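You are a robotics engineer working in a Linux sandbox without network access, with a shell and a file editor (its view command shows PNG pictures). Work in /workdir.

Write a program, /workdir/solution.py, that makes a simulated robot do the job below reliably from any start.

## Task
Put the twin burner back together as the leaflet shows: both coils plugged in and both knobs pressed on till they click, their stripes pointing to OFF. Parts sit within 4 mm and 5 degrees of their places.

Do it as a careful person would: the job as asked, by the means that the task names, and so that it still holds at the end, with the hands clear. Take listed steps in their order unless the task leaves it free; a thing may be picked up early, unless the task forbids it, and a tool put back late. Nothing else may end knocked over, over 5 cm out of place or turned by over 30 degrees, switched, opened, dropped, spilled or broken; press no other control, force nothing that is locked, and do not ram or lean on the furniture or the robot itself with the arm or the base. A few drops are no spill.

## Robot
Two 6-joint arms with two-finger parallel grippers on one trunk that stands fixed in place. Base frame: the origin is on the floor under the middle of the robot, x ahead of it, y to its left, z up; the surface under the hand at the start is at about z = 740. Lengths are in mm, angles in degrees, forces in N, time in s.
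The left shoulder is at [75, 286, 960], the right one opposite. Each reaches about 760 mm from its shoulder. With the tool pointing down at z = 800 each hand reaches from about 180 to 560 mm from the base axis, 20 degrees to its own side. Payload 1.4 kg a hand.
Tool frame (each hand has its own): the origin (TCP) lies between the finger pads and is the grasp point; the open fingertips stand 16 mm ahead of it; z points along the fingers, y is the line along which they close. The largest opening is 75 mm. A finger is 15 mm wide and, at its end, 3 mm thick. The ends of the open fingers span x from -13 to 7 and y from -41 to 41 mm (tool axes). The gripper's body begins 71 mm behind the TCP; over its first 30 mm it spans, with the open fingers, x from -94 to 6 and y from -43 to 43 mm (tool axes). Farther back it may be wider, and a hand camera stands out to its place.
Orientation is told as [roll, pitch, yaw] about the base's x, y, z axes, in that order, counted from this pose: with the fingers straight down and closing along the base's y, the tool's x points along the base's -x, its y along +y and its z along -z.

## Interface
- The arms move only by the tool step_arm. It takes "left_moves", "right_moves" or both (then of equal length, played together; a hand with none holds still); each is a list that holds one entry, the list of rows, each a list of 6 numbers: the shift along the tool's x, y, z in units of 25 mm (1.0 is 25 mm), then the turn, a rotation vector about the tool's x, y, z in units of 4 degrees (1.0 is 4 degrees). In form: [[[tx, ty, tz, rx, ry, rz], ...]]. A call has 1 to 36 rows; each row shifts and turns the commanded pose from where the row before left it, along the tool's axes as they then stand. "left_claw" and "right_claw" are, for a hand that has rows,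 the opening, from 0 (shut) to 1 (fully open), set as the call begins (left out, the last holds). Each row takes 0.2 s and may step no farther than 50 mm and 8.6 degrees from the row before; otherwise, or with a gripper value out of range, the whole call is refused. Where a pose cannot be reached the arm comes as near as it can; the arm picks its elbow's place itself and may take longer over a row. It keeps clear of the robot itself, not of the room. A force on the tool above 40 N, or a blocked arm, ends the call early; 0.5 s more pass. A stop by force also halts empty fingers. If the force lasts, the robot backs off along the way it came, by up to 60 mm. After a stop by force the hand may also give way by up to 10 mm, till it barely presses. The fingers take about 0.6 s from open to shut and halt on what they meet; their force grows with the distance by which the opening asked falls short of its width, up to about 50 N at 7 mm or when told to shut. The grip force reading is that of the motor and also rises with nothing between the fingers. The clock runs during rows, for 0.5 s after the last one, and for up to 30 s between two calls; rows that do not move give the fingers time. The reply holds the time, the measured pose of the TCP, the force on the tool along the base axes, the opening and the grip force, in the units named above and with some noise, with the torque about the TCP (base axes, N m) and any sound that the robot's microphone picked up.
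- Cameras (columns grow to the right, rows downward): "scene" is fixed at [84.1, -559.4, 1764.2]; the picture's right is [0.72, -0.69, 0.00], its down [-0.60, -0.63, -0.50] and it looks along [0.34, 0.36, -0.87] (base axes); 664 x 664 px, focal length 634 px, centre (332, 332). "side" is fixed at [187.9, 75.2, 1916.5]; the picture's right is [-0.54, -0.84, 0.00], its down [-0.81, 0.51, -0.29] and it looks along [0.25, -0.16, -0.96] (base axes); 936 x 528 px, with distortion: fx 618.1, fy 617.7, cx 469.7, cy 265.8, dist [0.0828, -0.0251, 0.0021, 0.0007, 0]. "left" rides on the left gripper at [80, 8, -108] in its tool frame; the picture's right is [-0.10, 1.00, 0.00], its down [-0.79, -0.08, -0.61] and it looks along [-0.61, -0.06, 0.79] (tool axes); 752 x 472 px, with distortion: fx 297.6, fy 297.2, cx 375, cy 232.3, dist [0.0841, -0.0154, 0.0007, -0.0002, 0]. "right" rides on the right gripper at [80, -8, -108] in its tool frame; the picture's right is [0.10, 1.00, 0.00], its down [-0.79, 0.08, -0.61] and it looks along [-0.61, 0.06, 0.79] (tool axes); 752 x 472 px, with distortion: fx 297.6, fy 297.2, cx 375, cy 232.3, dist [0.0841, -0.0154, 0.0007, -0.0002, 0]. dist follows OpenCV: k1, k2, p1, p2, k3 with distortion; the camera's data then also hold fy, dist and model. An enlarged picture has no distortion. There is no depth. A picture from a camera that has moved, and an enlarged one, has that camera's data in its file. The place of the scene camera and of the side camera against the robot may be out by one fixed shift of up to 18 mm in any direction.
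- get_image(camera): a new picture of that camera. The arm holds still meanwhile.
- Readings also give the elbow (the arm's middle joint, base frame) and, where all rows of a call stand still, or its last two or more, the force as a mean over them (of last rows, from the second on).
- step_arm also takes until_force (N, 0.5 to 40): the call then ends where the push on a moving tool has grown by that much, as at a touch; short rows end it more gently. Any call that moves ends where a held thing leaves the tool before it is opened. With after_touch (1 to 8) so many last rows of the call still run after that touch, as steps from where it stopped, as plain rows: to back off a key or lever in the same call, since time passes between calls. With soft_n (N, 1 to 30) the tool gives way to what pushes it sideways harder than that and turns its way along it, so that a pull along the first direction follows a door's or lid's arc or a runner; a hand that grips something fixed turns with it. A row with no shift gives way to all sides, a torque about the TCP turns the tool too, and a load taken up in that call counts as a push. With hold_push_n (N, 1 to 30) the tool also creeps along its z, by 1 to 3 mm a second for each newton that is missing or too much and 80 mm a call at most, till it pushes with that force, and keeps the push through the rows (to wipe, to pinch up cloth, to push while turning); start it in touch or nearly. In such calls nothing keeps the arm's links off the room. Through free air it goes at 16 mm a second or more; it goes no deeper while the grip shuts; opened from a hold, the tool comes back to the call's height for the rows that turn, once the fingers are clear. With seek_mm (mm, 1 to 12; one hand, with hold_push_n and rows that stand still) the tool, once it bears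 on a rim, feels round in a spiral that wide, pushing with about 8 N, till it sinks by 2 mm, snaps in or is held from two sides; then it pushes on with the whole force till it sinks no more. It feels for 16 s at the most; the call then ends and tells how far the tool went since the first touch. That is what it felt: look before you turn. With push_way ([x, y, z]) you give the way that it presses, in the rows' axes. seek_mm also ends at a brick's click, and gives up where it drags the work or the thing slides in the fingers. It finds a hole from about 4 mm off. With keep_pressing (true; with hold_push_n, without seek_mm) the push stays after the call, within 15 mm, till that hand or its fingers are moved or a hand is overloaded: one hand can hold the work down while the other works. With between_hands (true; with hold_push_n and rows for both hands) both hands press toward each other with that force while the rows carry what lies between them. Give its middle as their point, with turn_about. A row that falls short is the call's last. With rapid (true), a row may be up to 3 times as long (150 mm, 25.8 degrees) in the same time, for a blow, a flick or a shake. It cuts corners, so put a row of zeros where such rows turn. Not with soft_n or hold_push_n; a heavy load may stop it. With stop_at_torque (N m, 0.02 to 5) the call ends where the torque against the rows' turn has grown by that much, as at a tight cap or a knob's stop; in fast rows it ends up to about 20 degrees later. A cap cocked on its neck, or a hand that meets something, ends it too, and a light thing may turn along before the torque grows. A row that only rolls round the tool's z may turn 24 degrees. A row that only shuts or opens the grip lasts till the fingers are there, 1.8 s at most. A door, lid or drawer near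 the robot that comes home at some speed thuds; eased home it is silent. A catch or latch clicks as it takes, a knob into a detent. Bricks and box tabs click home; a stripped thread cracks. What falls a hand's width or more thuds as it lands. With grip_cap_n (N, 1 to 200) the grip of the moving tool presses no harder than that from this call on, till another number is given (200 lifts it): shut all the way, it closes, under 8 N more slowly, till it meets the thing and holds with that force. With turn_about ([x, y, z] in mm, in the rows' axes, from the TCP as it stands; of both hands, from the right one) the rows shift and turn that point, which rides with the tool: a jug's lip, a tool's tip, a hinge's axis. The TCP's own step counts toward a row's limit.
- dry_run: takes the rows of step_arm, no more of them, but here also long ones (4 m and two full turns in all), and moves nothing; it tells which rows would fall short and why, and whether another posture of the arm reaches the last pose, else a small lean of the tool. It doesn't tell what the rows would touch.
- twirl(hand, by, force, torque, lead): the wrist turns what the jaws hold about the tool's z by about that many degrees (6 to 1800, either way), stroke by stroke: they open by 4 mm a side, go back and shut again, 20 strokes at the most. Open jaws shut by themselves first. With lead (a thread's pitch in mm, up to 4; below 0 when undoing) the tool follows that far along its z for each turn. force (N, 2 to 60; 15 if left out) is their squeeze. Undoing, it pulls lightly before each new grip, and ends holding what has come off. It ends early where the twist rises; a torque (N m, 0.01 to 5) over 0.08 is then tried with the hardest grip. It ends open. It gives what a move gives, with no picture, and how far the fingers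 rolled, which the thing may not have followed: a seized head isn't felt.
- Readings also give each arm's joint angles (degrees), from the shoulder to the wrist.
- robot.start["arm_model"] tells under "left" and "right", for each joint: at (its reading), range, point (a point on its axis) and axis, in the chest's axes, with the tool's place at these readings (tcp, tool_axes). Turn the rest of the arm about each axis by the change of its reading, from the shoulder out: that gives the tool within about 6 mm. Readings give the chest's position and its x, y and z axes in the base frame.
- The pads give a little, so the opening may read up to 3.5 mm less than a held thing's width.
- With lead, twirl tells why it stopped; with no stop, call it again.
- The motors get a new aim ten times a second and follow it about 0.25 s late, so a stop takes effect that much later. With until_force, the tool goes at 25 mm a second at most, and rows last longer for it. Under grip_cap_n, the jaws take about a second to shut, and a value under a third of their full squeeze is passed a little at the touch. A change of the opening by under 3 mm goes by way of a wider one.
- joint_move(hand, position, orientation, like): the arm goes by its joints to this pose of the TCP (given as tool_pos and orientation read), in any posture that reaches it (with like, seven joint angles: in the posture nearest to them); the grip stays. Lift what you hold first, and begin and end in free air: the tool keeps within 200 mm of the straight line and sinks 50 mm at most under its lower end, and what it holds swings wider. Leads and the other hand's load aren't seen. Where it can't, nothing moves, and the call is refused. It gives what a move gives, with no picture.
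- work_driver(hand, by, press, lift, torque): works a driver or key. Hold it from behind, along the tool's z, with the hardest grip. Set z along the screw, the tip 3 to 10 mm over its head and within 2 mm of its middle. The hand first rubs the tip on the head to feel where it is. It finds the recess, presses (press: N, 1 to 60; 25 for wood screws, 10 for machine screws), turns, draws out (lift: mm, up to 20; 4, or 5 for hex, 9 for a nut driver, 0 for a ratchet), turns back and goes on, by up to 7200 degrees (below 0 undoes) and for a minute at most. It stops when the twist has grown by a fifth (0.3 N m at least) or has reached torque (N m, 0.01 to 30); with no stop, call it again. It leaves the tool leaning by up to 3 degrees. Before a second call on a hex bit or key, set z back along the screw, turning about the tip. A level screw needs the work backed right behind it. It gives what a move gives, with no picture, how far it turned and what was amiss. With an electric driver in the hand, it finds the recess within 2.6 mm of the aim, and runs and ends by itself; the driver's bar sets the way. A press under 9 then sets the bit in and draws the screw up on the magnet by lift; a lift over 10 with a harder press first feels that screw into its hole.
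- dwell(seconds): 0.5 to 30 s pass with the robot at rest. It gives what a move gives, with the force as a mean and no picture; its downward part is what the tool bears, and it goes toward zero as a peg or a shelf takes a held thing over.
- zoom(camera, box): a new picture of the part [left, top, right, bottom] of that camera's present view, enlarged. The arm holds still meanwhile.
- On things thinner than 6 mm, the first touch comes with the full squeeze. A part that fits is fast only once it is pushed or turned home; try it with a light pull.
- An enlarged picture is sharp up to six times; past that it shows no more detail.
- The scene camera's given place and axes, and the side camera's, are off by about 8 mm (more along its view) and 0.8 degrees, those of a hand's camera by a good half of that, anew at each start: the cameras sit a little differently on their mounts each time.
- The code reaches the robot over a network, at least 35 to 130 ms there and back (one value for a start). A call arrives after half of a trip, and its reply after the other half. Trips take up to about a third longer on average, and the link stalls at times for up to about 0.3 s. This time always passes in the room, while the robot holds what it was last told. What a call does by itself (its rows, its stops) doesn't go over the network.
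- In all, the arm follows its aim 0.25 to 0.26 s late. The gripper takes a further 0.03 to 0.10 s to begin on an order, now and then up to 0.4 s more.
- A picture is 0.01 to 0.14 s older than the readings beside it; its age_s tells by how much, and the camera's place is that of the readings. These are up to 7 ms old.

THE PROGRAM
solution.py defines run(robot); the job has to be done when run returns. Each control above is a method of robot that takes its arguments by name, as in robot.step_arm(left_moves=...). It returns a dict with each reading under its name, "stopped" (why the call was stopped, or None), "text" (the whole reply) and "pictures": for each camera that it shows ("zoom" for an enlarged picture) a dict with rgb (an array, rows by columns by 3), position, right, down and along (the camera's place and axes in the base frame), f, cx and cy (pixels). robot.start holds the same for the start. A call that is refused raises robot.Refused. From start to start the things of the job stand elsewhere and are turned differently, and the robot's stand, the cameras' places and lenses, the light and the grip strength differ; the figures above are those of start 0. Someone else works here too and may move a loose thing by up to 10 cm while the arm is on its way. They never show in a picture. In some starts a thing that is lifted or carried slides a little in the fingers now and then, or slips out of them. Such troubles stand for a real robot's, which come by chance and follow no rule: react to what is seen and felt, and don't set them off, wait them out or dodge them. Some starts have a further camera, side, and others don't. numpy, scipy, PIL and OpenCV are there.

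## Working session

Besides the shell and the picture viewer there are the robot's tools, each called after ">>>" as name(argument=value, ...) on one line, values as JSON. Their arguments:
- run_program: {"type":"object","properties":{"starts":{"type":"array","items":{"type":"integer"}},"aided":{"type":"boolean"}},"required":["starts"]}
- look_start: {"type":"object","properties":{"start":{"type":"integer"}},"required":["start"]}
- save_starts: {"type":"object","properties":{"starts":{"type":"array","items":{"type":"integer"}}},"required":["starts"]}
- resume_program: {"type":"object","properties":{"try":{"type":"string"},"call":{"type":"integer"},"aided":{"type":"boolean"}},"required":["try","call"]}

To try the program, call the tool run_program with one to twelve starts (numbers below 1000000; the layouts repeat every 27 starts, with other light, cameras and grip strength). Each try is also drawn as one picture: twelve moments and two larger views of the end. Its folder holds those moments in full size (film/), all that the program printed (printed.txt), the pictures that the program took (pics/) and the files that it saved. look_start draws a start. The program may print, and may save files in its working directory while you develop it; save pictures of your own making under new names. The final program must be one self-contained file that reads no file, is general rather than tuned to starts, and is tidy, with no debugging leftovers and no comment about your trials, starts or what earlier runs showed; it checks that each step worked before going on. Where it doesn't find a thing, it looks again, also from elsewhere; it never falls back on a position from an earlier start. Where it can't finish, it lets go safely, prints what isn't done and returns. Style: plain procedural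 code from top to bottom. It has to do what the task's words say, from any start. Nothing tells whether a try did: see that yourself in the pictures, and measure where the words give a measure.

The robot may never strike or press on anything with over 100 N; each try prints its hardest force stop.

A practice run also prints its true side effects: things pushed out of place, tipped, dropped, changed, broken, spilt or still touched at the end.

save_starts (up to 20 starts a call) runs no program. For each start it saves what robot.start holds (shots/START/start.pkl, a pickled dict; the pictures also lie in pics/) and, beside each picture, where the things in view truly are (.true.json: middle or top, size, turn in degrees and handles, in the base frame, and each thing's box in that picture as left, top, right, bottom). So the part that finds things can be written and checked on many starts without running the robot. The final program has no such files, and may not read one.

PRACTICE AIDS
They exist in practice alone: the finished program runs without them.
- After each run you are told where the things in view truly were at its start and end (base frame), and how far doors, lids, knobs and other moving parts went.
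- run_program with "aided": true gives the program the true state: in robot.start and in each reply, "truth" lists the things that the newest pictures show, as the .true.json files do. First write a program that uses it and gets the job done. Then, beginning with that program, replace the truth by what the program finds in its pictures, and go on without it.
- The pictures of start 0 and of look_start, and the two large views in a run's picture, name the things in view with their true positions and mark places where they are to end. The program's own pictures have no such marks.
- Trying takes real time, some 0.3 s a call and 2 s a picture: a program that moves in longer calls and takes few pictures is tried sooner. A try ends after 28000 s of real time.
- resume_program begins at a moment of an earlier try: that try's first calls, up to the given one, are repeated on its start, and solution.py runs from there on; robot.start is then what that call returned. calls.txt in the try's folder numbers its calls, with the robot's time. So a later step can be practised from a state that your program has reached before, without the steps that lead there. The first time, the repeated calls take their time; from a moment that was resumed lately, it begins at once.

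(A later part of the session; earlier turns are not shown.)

```bash
cd /workdir/dev; cat p5_hand.py
```

```text
# ---------------------------------------------------------------- picking up and putting down

CLEAR = DECK + 36      # whatever travels keeps above this height
TIPS = (-2.5, 0, 13)   # the middle of the fingertips in the tool's frame
OPENING = dict(bowl=32, ring=36, coil=42, hub=42, knob=24, skirt=52, pinch=50)
GRIPPED = dict(bowl=(8, 20), ring=(11, 20), coil=(21, 30), hub=(21, 30), knob=(7, 16), skirt=(27, 38), pinch=(7, 36))


def take_turn(cell, arm):
    """Moves the other arm out of this one's way."""
    for other in cell['arms']:
        if other is not arm and np.linalg.norm(tool_pose(other)[:2, 3] - parking(other)[:2, 3]) > 40:
            travel(other, posture(other, parking(other)), still=0)


def travel(arm, q, hangs=20.0, **options):
    """Goes to a posture over everything on the table; hangs tells how far the fingers or their load reach under the TCP."""
    now, goal, floor = tool_pose(arm), tool_pose(arm, q), CLEAR + hangs
    arm['learnt'] *= 0.6
    if now[2, 3] < floor - 5:
        checked(glide(arm, raised(arm, now, floor), step=20, still=0))
    if not arm['aim_known']:
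        reset_aim(arm)
    if goal[2, 3] < floor - 5:
        checked(swing(arm, solve(arm, raised(arm, goal, floor), q)[0], floor, **dict(options, still=0)))
        return checked(glide(arm, goal, step=16, **options))
    return checked(swing(arm, q, floor, **options))


def go_and_view(cell, arm, place, away, **options):
    """Takes a hand, with its fingers shut, to where its camera sees a place. Tells whether it has such a posture."""
    q = viewpoint(arm, place, away, **options)
    if q is not None:
        take_turn(cell, arm)
        travel(arm, q, opening=0, still=3)
    return q is not None


def drawn_in(arm, T, by):
    return shifted(T, -by * unit(np.r_[T[:2, 3] - arm['points'][0, :2], 0]))


def within_reach(arm, T, elbow):
    """The pose, drawn in as far as it takes to keep the elbow bent by so many degrees."""
    for by in (0, 1.5, 3, 4.5, 6, 8, 10, 13, 16, 20, 27, 35, 50):
        q = posture(arm, drawn_in(arm, T, by), 0)
        if q is not None and q[2] > np.radians(elbow):
            return drawn_in(arm, T, by)
    return T


def raised(arm, T, height):
    return within_reach(arm, shifted(T, UP * (height - T[2, 3])), 40)


def reachable(arm, T):
    q = posture(arm, T, 1)
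    if q is None:
        raise Failure('a pose is out of reach')
    return q


def grip_pose(yaw, lean, place, pad, lowest):
    """The tool with the point pad (mm along the fingertips' edge) over the place and no part of them under lowest."""
    R = pointing(yaw, lean)
    T = frame(R, np.array(place) - R @ [pad, 0, 16])
    return shifted(T, UP * max(0, lowest - apply(T, [[4, 0, 16], [-9, 0, 16]])[:, 2].min()))


def grips(arm, pose, style):
    """Ways to hold a part, as pairs of a cost and a tool pose in the part's frame, the cheapest first."""
    ahead, options = wrap(bearing(arm, pose[:3, 3]) - yaw_of(pose)), []
    if style in ('bowl', 'ring'):
        radius, height = dict(bowl=(71.0, 18.5), ring=(76.5, 3.0 if on_burner(pose) else 1.0))[style]
        for angle, hand, lean in itertools.product(range(0, 360, 15), (90, -90), (0, 8, 16, 24)):
            place = spin(angle) @ [radius, 0, height]
            options.append((lean + 0.08 * abs(wrap(angle + hand - ahead)), grip_pose(angle + hand, lean, place, -2.5, max(1, height - lean / 12))))
    elif style in ('coil', 'hub'):
        yaws = (0, 60, -60, 50, -50) + (style == 'hub') * (-10, 10, -20, 20, -30, 30, 120, -120, 180)
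        for yaw, lean in itertools.product(yaws, range(16, 47 if style == 'hub' else 32, 3)):
            options.append((lean + 0.3 * abs(yaw), grip_pose(yaw, lean, [0, 0, 4], -4.5, 1)))
    elif style == 'knob':
        for lean in range(0, 21, 5):
            options.append((2 * lean, grip_pose(0, lean, [0, 0, 10], -2.5, 10)))
    elif style == 'skirt':
        for twist, lean in itertools.product((0, -15, 15, -30, 30, -60, 60, -90, 90), range(0, 58, 2)):
            options.append((lean + 0.1 * abs(twist), grip_pose(ahead + twist, lean, [0, 0, 1], -2.5 + lean / 9, 1)))
    else:
        for twist, lean in itertools.product((0, -10, 10), range(44, 62, 2)):
            options.append((lean + 0.1 * abs(twist), grip_pose(ahead + twist, lean, [0, 0, 10], -2.5, 11)))
    return sorted(options, key=lambda pair: pair[0])


def keeps_clear(cell, T):
    """Whether the hand and its camera stay off the burner, the table, the robot's platform and what stands beside the work."""
    P = apply(T, np.vstack([brick((8, -90), (-60, 0, 60), (-58, -100)), brick((73, 99), (-22, 0, 22), (-104, -131)),
                            brick((8,), (-30, 30), (-30,)), brick((5, -95), (-50, 50), (-230,))]))
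    x, y, z = apply(inverse(cell['base']), P).T
    over = (x > BASE['near'] - 10) & (x < BASE['far'] + 10) & (np.abs(y) < BASE['end'] + 10)
    floor = np.where(over, np.where((x < BASE['block_x'] - 10) | (np.abs(np.abs(y) - BASE['well_y']) < 34), 27, 6), BOARD - DECK + 4)
    platform = (P[:, 0] < 165) & (np.abs(P[:, 1]) < 450) & (P[:, 2] < 900)
    return bool(np.all((z > floor) & (np.abs(y) < 570) & ~platform))


def strain(cell, arm, T, above=30):
    """How awkward work at a tool pose is, as a stretched arm moves coarsely; infinite where it cannot be done."""
    q = posture(arm, T) if keeps_clear(cell, T) else None
    if q is None or posture(arm, shifted(T, above * UP), 2) is None:
        return np.inf
    return 1.2 * max(0, 54 - np.degrees(q[2]), np.degrees(q[2]) - 138)


def choose_grip(cell, kind, pose, style, seats, least=np.inf):
    """The easiest way to take a part from where it lies to one of the seats: an arm, a grip and that seat, or None."""
    best = None
    for arm in sorted(cell['arms'], key=lambda arm: distance(arm, pose[:3, 3])):
        for cost, grip in grips(arm, pose, style):
            T = pose @ grip
            cost += max(0, distance(arm, pose[:3, 3]) - distance(arm['other'], pose[:3, 3])) / 10
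            crowded = kind in ('bowl', 'ring') and any(np.linalg.norm(T[:2, 3] - spot[:2]) < 55 for spot in cell['clutter'])
            cost += np.inf if crowded or cost >= least else strain(cell, arm, T)
            for more, seat in seats(arm, grip) if cost < least else ():
                total = cost + more + (strain(cell, arm, seat @ grip, 45) if cost + more < least else 0)
                if total < least:
                    best, least = (arm, grip, seat), total
    return best


def refind(cell, arm, kind, pose, doubt, span=0):
    """Measures anew a loose part near the hand."""
    view, shade = look_at_part(cell, arm, kind, pose, 6 + span)
    spread = np.array(LYING[kind]) * doubt
    found = measure(view, kind, pose, spread, shade, span)
    if not is_good(found, kind) and not span:
        found = measure(view, kind, pose, 2 * spread, shade, 10)
    if not is_good(found, kind):
        raise Failure('the %s is not where it was seen' % kind)
    return found['pose']


def pick(cell, arm, kind, pose, grip, style):
    """Closes in on a loose part, looking at it at each stage, and lifts it. Low parts are taken with the fingertips on the ground."""
    cell['last seen'] = [(arm, pose[:3, 3])]
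    take_turn(cell, arm)
    travel(arm, reachable(arm, raised(arm, pose @ grip, (pose @ grip)[2, 3] + 45)), opening=OPENING[style])
    pose = refind(cell, arm, kind, pose, 1, 14)
    above = lambda height: within_reach(arm, shifted(pose @ grip, height * UP), 29)
    checked(glide(arm, above(16 if style == 'knob' else 14), step=8))
    pose = refind(cell, arm, kind, pose, 0.3)
    settle(arm, above(14 if style == 'knob' else 9), TIPS, (0.7, 0.7, 0.3, 0.3, 0.3, 0.3), 1.8, 2)
    if style in ('bowl', 'knob', 'pinch') or on_burner(pose):
        checked(glide(arm, above(0), step=4, free=style == 'bowl'))
        settle(arm, above(0), TIPS, (0.5, 0.5, 1, 0.3, 0.3, 0.3), 1.1, 3, free=style == 'bowl')
    else:
        for deeper in (2.5, 4):
            checked(glide(arm, above(-deeper), step=4, free=False))
            if gap(pose @ grip, tool_pose(arm))[2] < 0.5:
                break
    pose = refind(cell, arm, kind, pose, 0.2)
    say('pick off', style, gap(pose @ grip, tool_pose(arm)), 'q', np.degrees(arm['q']))
    held = inverse(tool_pose(arm)) @ pose
    by_tips = style == 'pinch' or (style == 'skirt' and distance(arm, pose[:3, 3]) > distance(arm, apply(tool_pose(arm), [4, 0, 16])) + 3)
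    set_opening(arm, 0, 9 if by_tips else 5, grip_cap_n=7 if by_tips else 200)
    if not GRIPPED[style][0] < arm['width'] < GRIPPED[style][1] + 6:
        raise Failure('the fingers missed the %s' % kind)
    arm.update(load=kind, held=held, origin=pose)
    checked(glide(arm, raised(arm, tool_pose(arm), tool_pose(arm)[2, 3] + (35 if kind == 'bowl' else 18)), step=5))
    measure_hold(arm, look_closely(arm, surround(kind, load_pose(arm), 8)), ANY if on_burner(pose) else VIVID, 2.5)


def load_pose(arm):
    return tool_pose(arm) @ arm['held']


def measure_hold(arm, view, shade, doubt=1.0):
    """Measures anew how the part sits in the fingers, where it may have slid or swung. A great change takes a clear sight."""
    kind, held = arm['load'], arm['held']
    if arm['width'] < 4:
        raise Failure('the %s has slipped out of the fingers' % kind)
    spread = np.array([1.5, 1.5, 1.5, 2, 2, 0.01 if kind in ('bowl', 'ring') else 2]) * doubt
    pads = apply(inverse(held), TIPS)
    found = measure(view, kind, view['tool'] @ held, spread, shade, pivot=pads)
    if found['share'] < 0.72:
        swung = [view['tool'] @ nudged(held, [0, 0, 0, a, b, 0], np.array(TIPS)) for a in range(-30, 31, 5) for b in (-16, -8, 0, 8, 16)]
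        other = measure(view, kind, view['tool'] @ held, 2 * spread, shade, 10, swung, pads)
        found = other if other['share'] > found['share'] + 0.06 else found
    change = np.linalg.norm(gap(view['tool'] @ held, found['pose']))
    if is_good(found, kind) and (change < 3 * doubt or found['share'] > (0.55 if shade == VIVID else 0.68)):
        arm['held'] = inverse(view['tool']) @ found['pose']
    say('hold', kind, round(found['share'], 2), round(change, 1), gap(held, arm['held']), 'w', arm['width'])


def track_base(cell, views):
    """Measures anew where the burner stands, as seen from this posture; looks farther round if it has moved."""
    model, base = (lambda eye: base_edges(eye, open_sides(cell, 'bowl'), open_sides(cell, 'knob'))), cell['base']
    found = fit(model, views, base, (2.5, 2.5, 1.5, 0.3, 0.3, 0.6), (8, 5, 3, 2))
    if found['share'] < 0.55:
        guesses = [nudged(base, [0, 0, 0, 0, 0, yaw], base[:3, 3]) for yaw in (-3, -1.5, 0, 1.5, 3)]
        start = snap(model, from_above(views[0], base[:3, 3], (170, 240), 1.0), guesses, 9)[0][1]
        other = fit(model, views, start, (4, 4, 2, 0.4, 0.4, 1.5), (8, 5, 3, 2))
        found = other if other['share'] > max(0.62, found['share'] + 0.1) and other['count'] > 50 else found
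    if found['share'] < 0.45 or found['count'] < 20:
        say('base not seen', found['share'], found['count'])
        return False
    cell['base'] = found['pose']
    return True


def hull_of(kind):
    coil = [drum((70, 7), (70, 15)), brick((96, COIL['tip']), (-14, 14), (5.5, 9))] + coil_solids()
    return dict(bowl=[drum((45, 0), (78, 20), (78, 23))], ring=[], coil=coil, knob=knob_solids())[kind]


def hanging(arm):
    """How far the held part reaches under the TCP; a bowl may yet swing down."""
    solid = np.vstack(hull_of(arm['load']) or [drum((RING['r'], 0))])
    return tool_pose(arm)[2, 3] - apply(load_pose(arm), solid)[:, 2].min() + (12 if arm['load'] == 'bowl' else 0)


def let_go(arm, opening, rise=35):
    set_opening(arm, opening, 4)
    arm['load'] = None
    checked(glide(arm, raised(arm, tool_pose(arm), tool_pose(arm)[2, 3] + rise), step=8, still=1))


def bare_spot(view, place, radius):
    """The spot near a place with the most even colour round it, so off a board's edge; None if something lies there."""
    disc = np.vstack([r * rays(r // 2 + 6) for r in range(radius, 0, -10)])

    def unevenness(spot):
        u = project(view, spot + disc)
        rgb = sample(view['rgb'], u[:, None])[is_free(view, u), 0] + 5
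        return np.ptp(rgb / rgb.sum(1, keepdims=True), axis=0).max() + np.linalg.norm(spot - place) / 1500 if len(rgb) > 0.8 * len(u) else np.inf

    spot = min((place + [x, y, 0] for x, y in itertools.product(range(-45, 46, 15), repeat=2)), key=unevenness)
    crowded = any(np.linalg.norm(spot - dark) < radius + 20 for dark in dark_spots(view, place[:2], (200, 200)))
    return None if crowded or unevenness(spot) == np.inf else spot


def set_down(cell, arm, pose):
    """Puts the held part down at a pose."""
    goal = pose @ inverse(arm['held'])
    cell['last seen'] = [(arm, pose[:3, 3])]
    travel(arm, reachable(arm, raised(arm, goal, goal[2, 3] + 45)), hangs=hanging(arm))
    checked(glide(arm, within_reach(arm, shifted(goal, 10 * UP), 35), step=8))
    settle(arm, within_reach(arm, shifted(goal, 7 * UP), 35), arm['held'][:3, 3], (0.2, 0.2, 0.5, 0.6, 0.6, 0.1), 1.5, 2)
    checked(glide(arm, within_reach(arm, shifted(goal, 0.5 * UP), 35), step=3, free=False))
    let_go(arm, arm['width'] + 14)
```

```bash
cd /workdir/dev; cat p6_job.py
```

```text
# ---------------------------------------------------------------- the job

SEAT_HEIGHT = dict(bowl=-19.5, ring=0.3, coil=8.9, knob=1.0)
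AHEAD = np.array([1.0, 0.0, 0.0])
# Grips for bringing a part nearer: the style, by how much the fingertips may fall short, and the highest cost.
SECOND_GRIPS = dict(coil=[('hub', 0, np.inf)],
                    knob=[('skirt', 0, 95), ('skirt', 6, 125), ('skirt', 12, np.inf), ('pinch', 0, np.inf), ('pinch', 8, np.inf)])


def seat_of(cell, kind, side):
    """Where a part belongs, in the burner's frame."""
    x, y = (BASE['stem_x'], side * BASE['stem_y']) if kind == 'knob' else (0, side * BASE['well_y'])
    if kind == 'ring':
        x, y = cell['done']['bowl', side][:2, 3]
    return frame(p=[x, y, SEAT_HEIGHT[kind]])


def open_sides(cell, kind):
    return [side for side in (1, -1) if (kind, side) not in cell['done']]


def side_of(seat):
    return 1 if seat[1, 3] > 0 else -1


def seats_for(cell, kind):
    """The poses in which a part may end, with their costs, for an arm and a grip. Round parts may be turned."""
    def seats(arm, grip):
        turns = [arm['side'] * yaw - 180 - yaw_of(grip) for yaw in (-15, -40, 10, -65, 35, -90)] if kind in ('bowl', 'ring') else [0]
        return [(k + (side != arm['side']) * (2 if kind == 'knob' else 15), cell['base'] @ seat_of(cell, kind, side) @ frame(spin(yaw)))
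                for side in open_sides(cell, kind) for k, yaw in enumerate(turns)]
    return seats


def rests_for(places):
    """Poses on the table from which a coil or a knob is easy to take, with their costs."""
    return lambda arm, grip: [(0.3 * abs(twist) + abs(distance(arm, place) - 350) / 10, frame(spin(bearing(arm, place) + twist), place))
                              for place in places for twist in sorted(range(-180, 180, 20), key=abs)]


def bring_nearer(cell, kind, pose):
    """Moves a part that cannot go straight to its seat to where a bowl or a ring lay. Tells whether it could be reached."""
    places = [(a + b) / 2 for a, b in itertools.combinations_with_replacement(cell['vacant'], 2) if abs(a[1] - b[1]) < 250]
    nearest = min(cell['arms'], key=lambda arm: distance(arm, pose[:3, 3]))
    for style, short, most in SECOND_GRIPS.get(kind, ()):
        while choice := choose_grip(cell, kind, drawn_in(nearest, pose, short), style, rests_for(places), most):
            arm, grip, rest = choice
            places = [place for place in places if np.any(place != rest[:3, 3])]
            spot = bare_spot(look(arm), rest[:3, 3], dict(coil=85, knob=40)[kind]) if go_and_view(cell, arm, rest[:3, 3], 300) else None
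            say('spot', style, short, rest[:3, 3], spot)
            if spot is not None and strain(cell, arm, frame(rest[:3, :3], spot) @ grip) < np.inf:
                pick(cell, arm, kind, pose, grip, style)
                set_down(cell, arm, frame(rest[:3, :3], spot))
                return True
    return False


def fetch(cell, kind):
    """Finds a loose part and picks it up so that it can go to a free seat. Gives the arm and that seat."""
    for _ in range(3):
        for pose in search(cell, cell['arms'][open_sides(cell, kind)[0] < 0], kind):
            choice = choose_grip(cell, kind, pose, kind, seats_for(cell, kind), dict(coil=55, knob=42).get(kind, np.inf))
            if choice is not None:
                arm, grip, seat = choice
                pick(cell, arm, kind, pose, grip, kind)
                return arm, inverse(cell['base']) @ seat
            if bring_nearer(cell, kind, pose):
                break
        else:
            break
    raise Failure('no %s was found within reach' % kind)


def tool_goal(cell, arm, seat, offset):
    return cell['base'] @ shifted(seat, offset) @ inverse(arm['held'])


def off_seat(cell, arm, seat):
    return gap(seat, inverse(cell['base']) @ load_pose(arm))


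def line_up(cell, arm, region=None):
    """Measures anew where the held part and the burner are, with a closer look at a region of the burner."""
    kind = arm['load']
    views = [look(arm)] + ([] if region is None else [look_closely(arm, apply(cell['base'], region))])
    measure_hold(arm, views[-1 if kind == 'knob' else 0], ANY)
    if kind == 'coil' and region is not None:
        found = fit(lambda eye: coil_edges(eye, ANY), views, load_pose(arm), (1, 1, 1, 1, 1, 1), (6, 4, 3, 2), 10 * UP)
        if is_good(found, kind):
            arm['held'] = inverse(tool_pose(arm)) @ found['pose']
    return track_base(cell, [without(view, load_pose(arm), hull_of(kind), 0.7) for view in views])


def bring(cell, arm, seat, stops):
    """Brings the held part towards its seat by way of these offsets, looking at each."""
    for stage, offset in enumerate(stops):
        goal = tool_goal(cell, arm, seat, offset)
        if stage == 0:
            travel(arm, reachable(arm, goal), hangs=hanging(arm))
        else:
            checked(glide(arm, goal, step=6))
        if not line_up(cell, arm) and stage == 0:
            cell['base lost'] = True
            raise Failure('the burner is not where it was seen')


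def push_home(cell, arm, seat, way):
    """Pushes the held part along a way to its seat, harder and harder, till it snaps in or plainly sticks."""
    to_go, extra = [], np.zeros(6)
    while len(to_go) < 16 and not arm['snapped']:
        to_go.append(-off_seat(cell, arm, seat)[:3] @ way)
        say('push', off_seat(cell, arm, seat), 'trail', np.degrees(arm['aim'] - arm['q']), np.array(arm['reply'].get(arm['hand'] + '_mean force', 0)))
        if to_go[-1] < -4 or (len(to_go) > 4 and to_go[-5] - to_go[-1] < 1.2 and to_go[-1] > 7):
            break
        q = solve(arm, tool_goal(cell, arm, seat, way * (4 - to_go[-1])), arm['q'])[0]
        lead, firm = leads(arm, q), np.clip((q - arm['q']) / np.radians(0.15), -1, 1)
        if aim_at(arm, q + lead.mean(0) + firm * (lead[1] - lead[0]) / 2 + extra)['stopped']:
            break
        extra += 0.7 * (q - arm['q'])
    say('pushed', arm['load'], off_seat(cell, arm, seat), arm['snapped'], len(to_go))
    relax(arm)


def align(cell, arm, seat, offset, within, free):
    """Lines the prongs of a coil or the bore of a knob up at an offset from the seat. Tells whether they came near it."""
    if arm['load'] == 'coil':
        point, weight, region = [COIL['tip'], 0, COIL['lead_z']], (0.3, 1, 0.9, 0.4, 0.8, 0.5), brick((70, 125), (-35, 35), (-9, 16))
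    else:
        point, weight, region = [0, 0, 0], (1, 1, 0.25, 0.5, 0.5, 0.5), brick((-25, 25), (-45, 45), (0, 70))
    checked(glide(arm, tool_goal(cell, arm, seat, offset), step=3, free=free))
    for _ in range(3):
        settle(arm, tool_goal(cell, arm, seat, offset), apply(arm['held'], point), weight, within, 5, free)
        line_up(cell, arm, apply(seat, region))
        miss = np.linalg.norm(miss_of(arm, tool_goal(cell, arm, seat, offset), apply(arm['held'], point), weight))
        say('off', off_seat(cell, arm, seat), 'miss', miss)
        if miss < 2 * within or (miss > 7 and not free):
            break
    return miss < 7


def fasten(cell, arm, seat, way, stops):
    """Lines the held part up at each stop and pushes it home; tries again a little aside if it sticks."""
    arm['snapped'] = False
    for across, up in ((0, 0), (0, 0), (1.2, 0.6), (-1.2, 0.6), (0, -1.0)):
        aside = np.array([0, across, up] if way[0] else [up, across, 0])
        if all(align(cell, arm, seat, aside + offset, within, offset is not stops[-1][0]) for offset, within in stops):
            push_home(cell, arm, seat, way)
            if not arm['snapped']:
                glide(arm, tool_goal(cell, arm, seat, -18 * way), step=3, free=False)
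                relax(arm)
            if arm['snapped'] or np.linalg.norm(off_seat(cell, arm, seat)[:3]) < 3:
                return
    raise Failure('the %s did not snap in' % arm['load'])


def find_laid(cell, view, model, pose, span, spread):
    """Finds a thing that lies on the burner within span mm of a pose. Poses are in the burner's frame."""
    guess = cell['base'] @ pose
    start = snap(model, from_above(view, guess[:3, 3], (125 + span,) * 2, 1.0), [guess], span, blur=1.5)[0][1]
    found = fit(model, [view], start, spread, (7, 5, 3, 2))
    return dict(found, pose=inverse(cell['base']) @ found['pose'])


def inspect(cell, arm, kind, side):
    """Looks down on a part that has been let go of. Gives its pose in the burner's frame, or None if it is not near its seat."""
    seat = seat_of(cell, kind, side)
    if not go_and_view(cell, arm, (cell['base'] @ seat)[:3, 3], 220 if kind == 'knob' else 320, off=19):
        raise Failure('the %s cannot be seen' % kind)
    track_base(cell, [without(look(arm), cell['base'] @ seat, hull_of(kind), 1)])
    view = look_closely(arm, surround(kind, cell['base'] @ seat, 20))
    model = laid_ring_edges if kind == 'ring' else lambda eye: EDGES[kind](eye, ANY)
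    found = find_laid(cell, view, model, seat, 35, [3, 3, 1.5, 1.5, 1.5, 0.01 if kind in ('bowl', 'ring') else 4])
    if kind == 'ring':
        bowl = find_laid(cell, view, hole_edges, frame(p=np.r_[seat[:2, 3], SEAT_HEIGHT['bowl']]), 5, (2, 2, 0.01, 0.01, 0.01, 0.01))
        if bowl['share'] > 0.7:
            cell['done']['bowl', side] = bowl['pose']
    say('inspect', kind, side, round(found['share'], 2), gap(seat_of(cell, kind, side), found['pose']))
    note('inspect', kind=kind, side=side, base=cell['base'], seat=seat, id=view['id'], pose=cell['base'] @ found['pose'])
    return found['pose'] if is_good(found, kind) else None


def is_within(seat, pose, mm, degrees):
    off = np.full(6, np.inf) if pose is None else gap(seat, pose)
    return np.linalg.norm(off[:2]) < mm and abs(off[2]) < 6 and np.linalg.norm(off[3:]) < degrees


def rides_high(seat, ring):
    """Whether a ring rests on its bowl's rim and not on the deck."""
    return ring[2, 3] + RING['r'] * np.radians(tilt_of(ring)) > 2.9 or np.linalg.norm(gap(seat, ring)[:2]) > 2.3


def draw_ring_in(cell, arm, side, ring):
    """Draws a ring into its seat with the shut fingers from the inside. The bowl goes along as far as its well lets it."""
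    seat, middle = seat_of(cell, 'ring', side), seat_of(cell, 'bowl', side)[:3, 3] * [1, 1, 0]
    high = rides_high(seat, ring)
    place, target = ring[:3, 3] * [1, 1, 0], seat[:3, 3] * [1, 1, 0] if high else middle
    way = unit(target - place)
    target = target + way * max(0, (middle - target) @ way + 1.7 * high)
    end = target + way * (RING['inner'] - 3.6) + UP * (7.5 if high else 5.5)
    tools = [grip_pose(np.degrees(np.arctan2(way[1], way[0])) + hand, lean, end, -2.5, end[2]) for lean in (0, 8, -8, 16) for hand in (90, -90)]
    tool = min(tools, key=lambda T: strain(cell, arm, cell['base'] @ T))
    start = shifted(tool, place - target - 7 * way)
    travel(arm, reachable(arm, cell['base'] @ shifted(start, 15 * UP)), opening=0)
    found = find_laid(cell, look(arm), laid_ring_edges, ring, 8, (3, 3, 2, 0.4, 0.4, 0.01))
    say('draw sees', round(found['share'], 2), gap(ring, found['pose']))
    if found['share'] > 0.55:
        cell['base'] = cell['base'] @ frame(p=gap(ring, found['pose'])[:3])
    for goal in (start, tool):
        checked(glide(arm, cell['base'] @ goal, step=3, free=goal is start))
        settle(arm, cell['base'] @ goal, TIPS, (0.6, 0.6, 0.8, 0.1, 0.1, 0.1), 0.9, 3, goal is start)
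        say('draw', gap(cell['base'] @ goal, tool_pose(arm)), way)
    checked(glide(arm, cell['base'] @ shifted(tool, 20 * UP - 15 * way), step=5, still=0))


def put_on(cell, kind):
    """Fetches a bowl or a ring and lets it go just above a free seat. Gives the arm and the side."""
    arm, seat = fetch(cell, kind)
    if not on_burner(arm['origin']) and all(np.linalg.norm(place - arm['origin'][:3, 3]) > 60 for place in cell['vacant']):
        cell['vacant'].append(np.r_[arm['origin'][:2, 3], BOARD])
    bring(cell, arm, seat, [UP * dict(bowl=50, ring=32)[kind], UP * dict(bowl=22, ring=12)[kind]])
    opening = arm['width'] + 12
    tips = apply(seat @ inverse(arm['held']), brick((4, -9), (opening / 2 + 3, -opening / 2 - 3), (16,)))
    if kind == 'ring':
        drop = max(5.0, 4.0 - tips[:, 2].min())
        checked(glide(arm, tool_goal(cell, arm, seat, drop * UP), step=3))
        line_up(cell, arm)
        settle(arm, tool_goal(cell, arm, seat, drop * UP + TEST(side_of(seat))), arm['held'][:3, 3], (1, 1, 0.5, 0.7, 0.7, 0.1), 1.0, 5)
    else:
        drop = max(1.0, 2.0 - tips[:, 2].min())
        settle(arm, tool_goal(cell, arm, seat, (drop + 7) * UP), arm['held'][:3, 3], (1, 1, 0.3, 1, 1, 0.1), 1.0, 3)
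        checked(glide(arm, tool_goal(cell, arm, seat, drop * UP), step=3, free=False))
    say('lay', kind, off_seat(cell, arm, seat), 'drop', drop)
    let_go(arm, opening)
    return arm, side_of(seat)


def lay(cell, kind):
    """Sets a bowl into its well or a ring over its bowl, and sees that it sits there."""
    (arm, side), cell['fumbled'] = cell['fumbled'] or put_on(cell, kind), None
    well = frame(p=[0, side * BASE['well_y'], SEAT_HEIGHT[kind]])
    for _ in range(6):
        pose = inspect(cell, arm, kind, side)
        if is_within(well, pose, 3.0, 3.5) and not (kind == 'ring' and rides_high(seat_of(cell, kind, side), pose)):
            cell['done'][kind, side] = pose
            return
        if kind == 'bowl' or not is_within(well, pose, 35, 12):
            break
        draw_ring_in(cell, arm, side, pose)
    cell['last seen'].insert(0, (arm, (cell['base'] @ (well if pose is None else pose))[:3, 3]))
    raise Failure('the %s does not sit right' % kind)


def fix(cell, kind):
    """Slides a coil's prongs into its block, with its legs on the ring, or presses a knob onto its stem, stripe to OFF."""
    arm, seat = fetch(cell, kind)
    side = side_of(seat)
    if kind == 'coil':
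        bring(cell, arm, seat, [[-20, 0, 32], [-20, 0, 14]])
        fasten(cell, arm, seat, AHEAD, [([-19, 0, 7], 1.6), ([-17, 0, 2.5], 1.0), ([-15.5, 0, 0.3], 0.7)])
    else:
        bring(cell, arm, seat, [60 * UP])
        fasten(cell, arm, seat, -UP, [(47 * UP, 1.5), (16 * UP, 0.7)])
    cell['done'][kind, side] = seat
    let_go(arm, arm['width'] + 16)
    pose = inspect(cell, arm, kind, side)
    if not arm['snapped'] and not is_within(seat, pose, 3.5, 5):
        del cell['done'][kind, side]
        cell['last seen'] = [(arm, (cell['base'] @ (seat if pose is None else pose))[:3, 3])]
        raise Failure('the %s does not sit right' % kind)


def find_base_again(cell):
    model, base = (lambda eye: base_edges(eye, open_sides(cell, 'bowl'), open_sides(cell, 'knob'))), cell['base']
    guesses = [nudged(base, [0, 0, 0, 0, 0, yaw], base[:3, 3]) for yaw in range(-30, 31, 3)]
    for arm in cell['arms']:
        if go_and_view(cell, arm, base[:3, 3], 330):
            view = look(arm)
            starts = snap(model, from_above(view, base[:3, 3], (260, 330)), guesses, 120, 4)
            found = max((fit(model, [view], T, (15, 15, 2, 0.5, 0.5, 4), (12, 8, 5, 3, 2)) for _, T in starts), key=lambda found: found['share'])
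            if found['share'] > 0.6:
                cell['base'], cell['base lost'] = found['pose'], False
                return


def put_back(cell, arm):
    """Sets the held part down where it was picked up, else where another has lain."""
    grip, origin = inverse(arm['held']), arm['origin']
    rests = [(0, origin)] + rests_for([origin[:3, 3]] + cell['vacant'])(arm, grip)
    cost, pose = min(((cost + strain(cell, arm, pose @ grip, 45), pose) for cost, pose in rests), key=lambda pair: pair[0])
    set_down(cell, arm, pose if cost < np.inf else origin)


def recover(cell):
    """After a step that failed: puts back what a hand holds, notes where a lost part may lie, and draws the hands off."""
    for arm in cell['arms']:
        send(arm, [[0.0] * 6] * 2)
        if arm['load'] and arm['width'] > 4:
            put_back(cell, arm)
        elif arm['load']:
            kind, place, arm['load'] = arm['load'], load_pose(arm)[:3, 3], None
            x, y, _ = apply(inverse(cell['base']), place)
            over, side = abs(x) < BASE['far'] and abs(y) < BASE['end'], 1 if y > 0 else -1
            cell['last seen'] = [(arm, np.r_[place[:2], DECK if over else BOARD]), (arm, arm['origin'][:3, 3])]
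            cell['fumbled'] = (arm, side) if over and kind in ('bowl', 'ring') and side in open_sides(cell, kind) else None
        elif tool_pose(arm)[2, 3] < CLEAR:
            let_go(arm, arm['width'] + 14)
    if cell['base lost']:
        find_base_again(cell)


def withdraw(cell):
    for arm in cell['arms']:
        travel(arm, reachable(arm, parking(arm)))


def achieve(cell, step, *what):
    """Tries a step up to seven times, or till one more part is in place. Gives what went wrong last, or None."""
    trouble, before = None, len(cell['done'])
    for _ in range(7):
        try:
            if trouble:
                recover(cell)
            if len(cell['done']) == before:
                step(cell, *what)
            cell['last seen'] = []
            return None
        except (Failure, cell['robot'].Refused) as failure:
            trouble = str(failure)
            say('FAIL', *what, trouble)
    return trouble


def run(robot):
    cell = {'robot': robot, 'arms': make_arms(robot), 'base': None, 'base lost': False, 'done': {},
            'clutter': [], 'vacant': [], 'last seen': [], 'fumbled': None}
    trouble = achieve(cell, calibrate)
    for step, kind in ((lay, 'bowl'), (lay, 'ring'), (fix, 'coil'), (fix, 'knob')):
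        while open_sides(cell, kind) and not trouble:
            trouble = achieve(cell, step, kind)
    if trouble:
        achieve(cell, recover)
        missing = ['%s %s' % (HANDS[side < 0], kind) for kind in EDGES for side in open_sides(cell, kind)]
        print('Not done: %s (%s).' % (', '.join(missing), trouble))
    else:
        print('The burner is together.')
    achieve(cell, withdraw)
```

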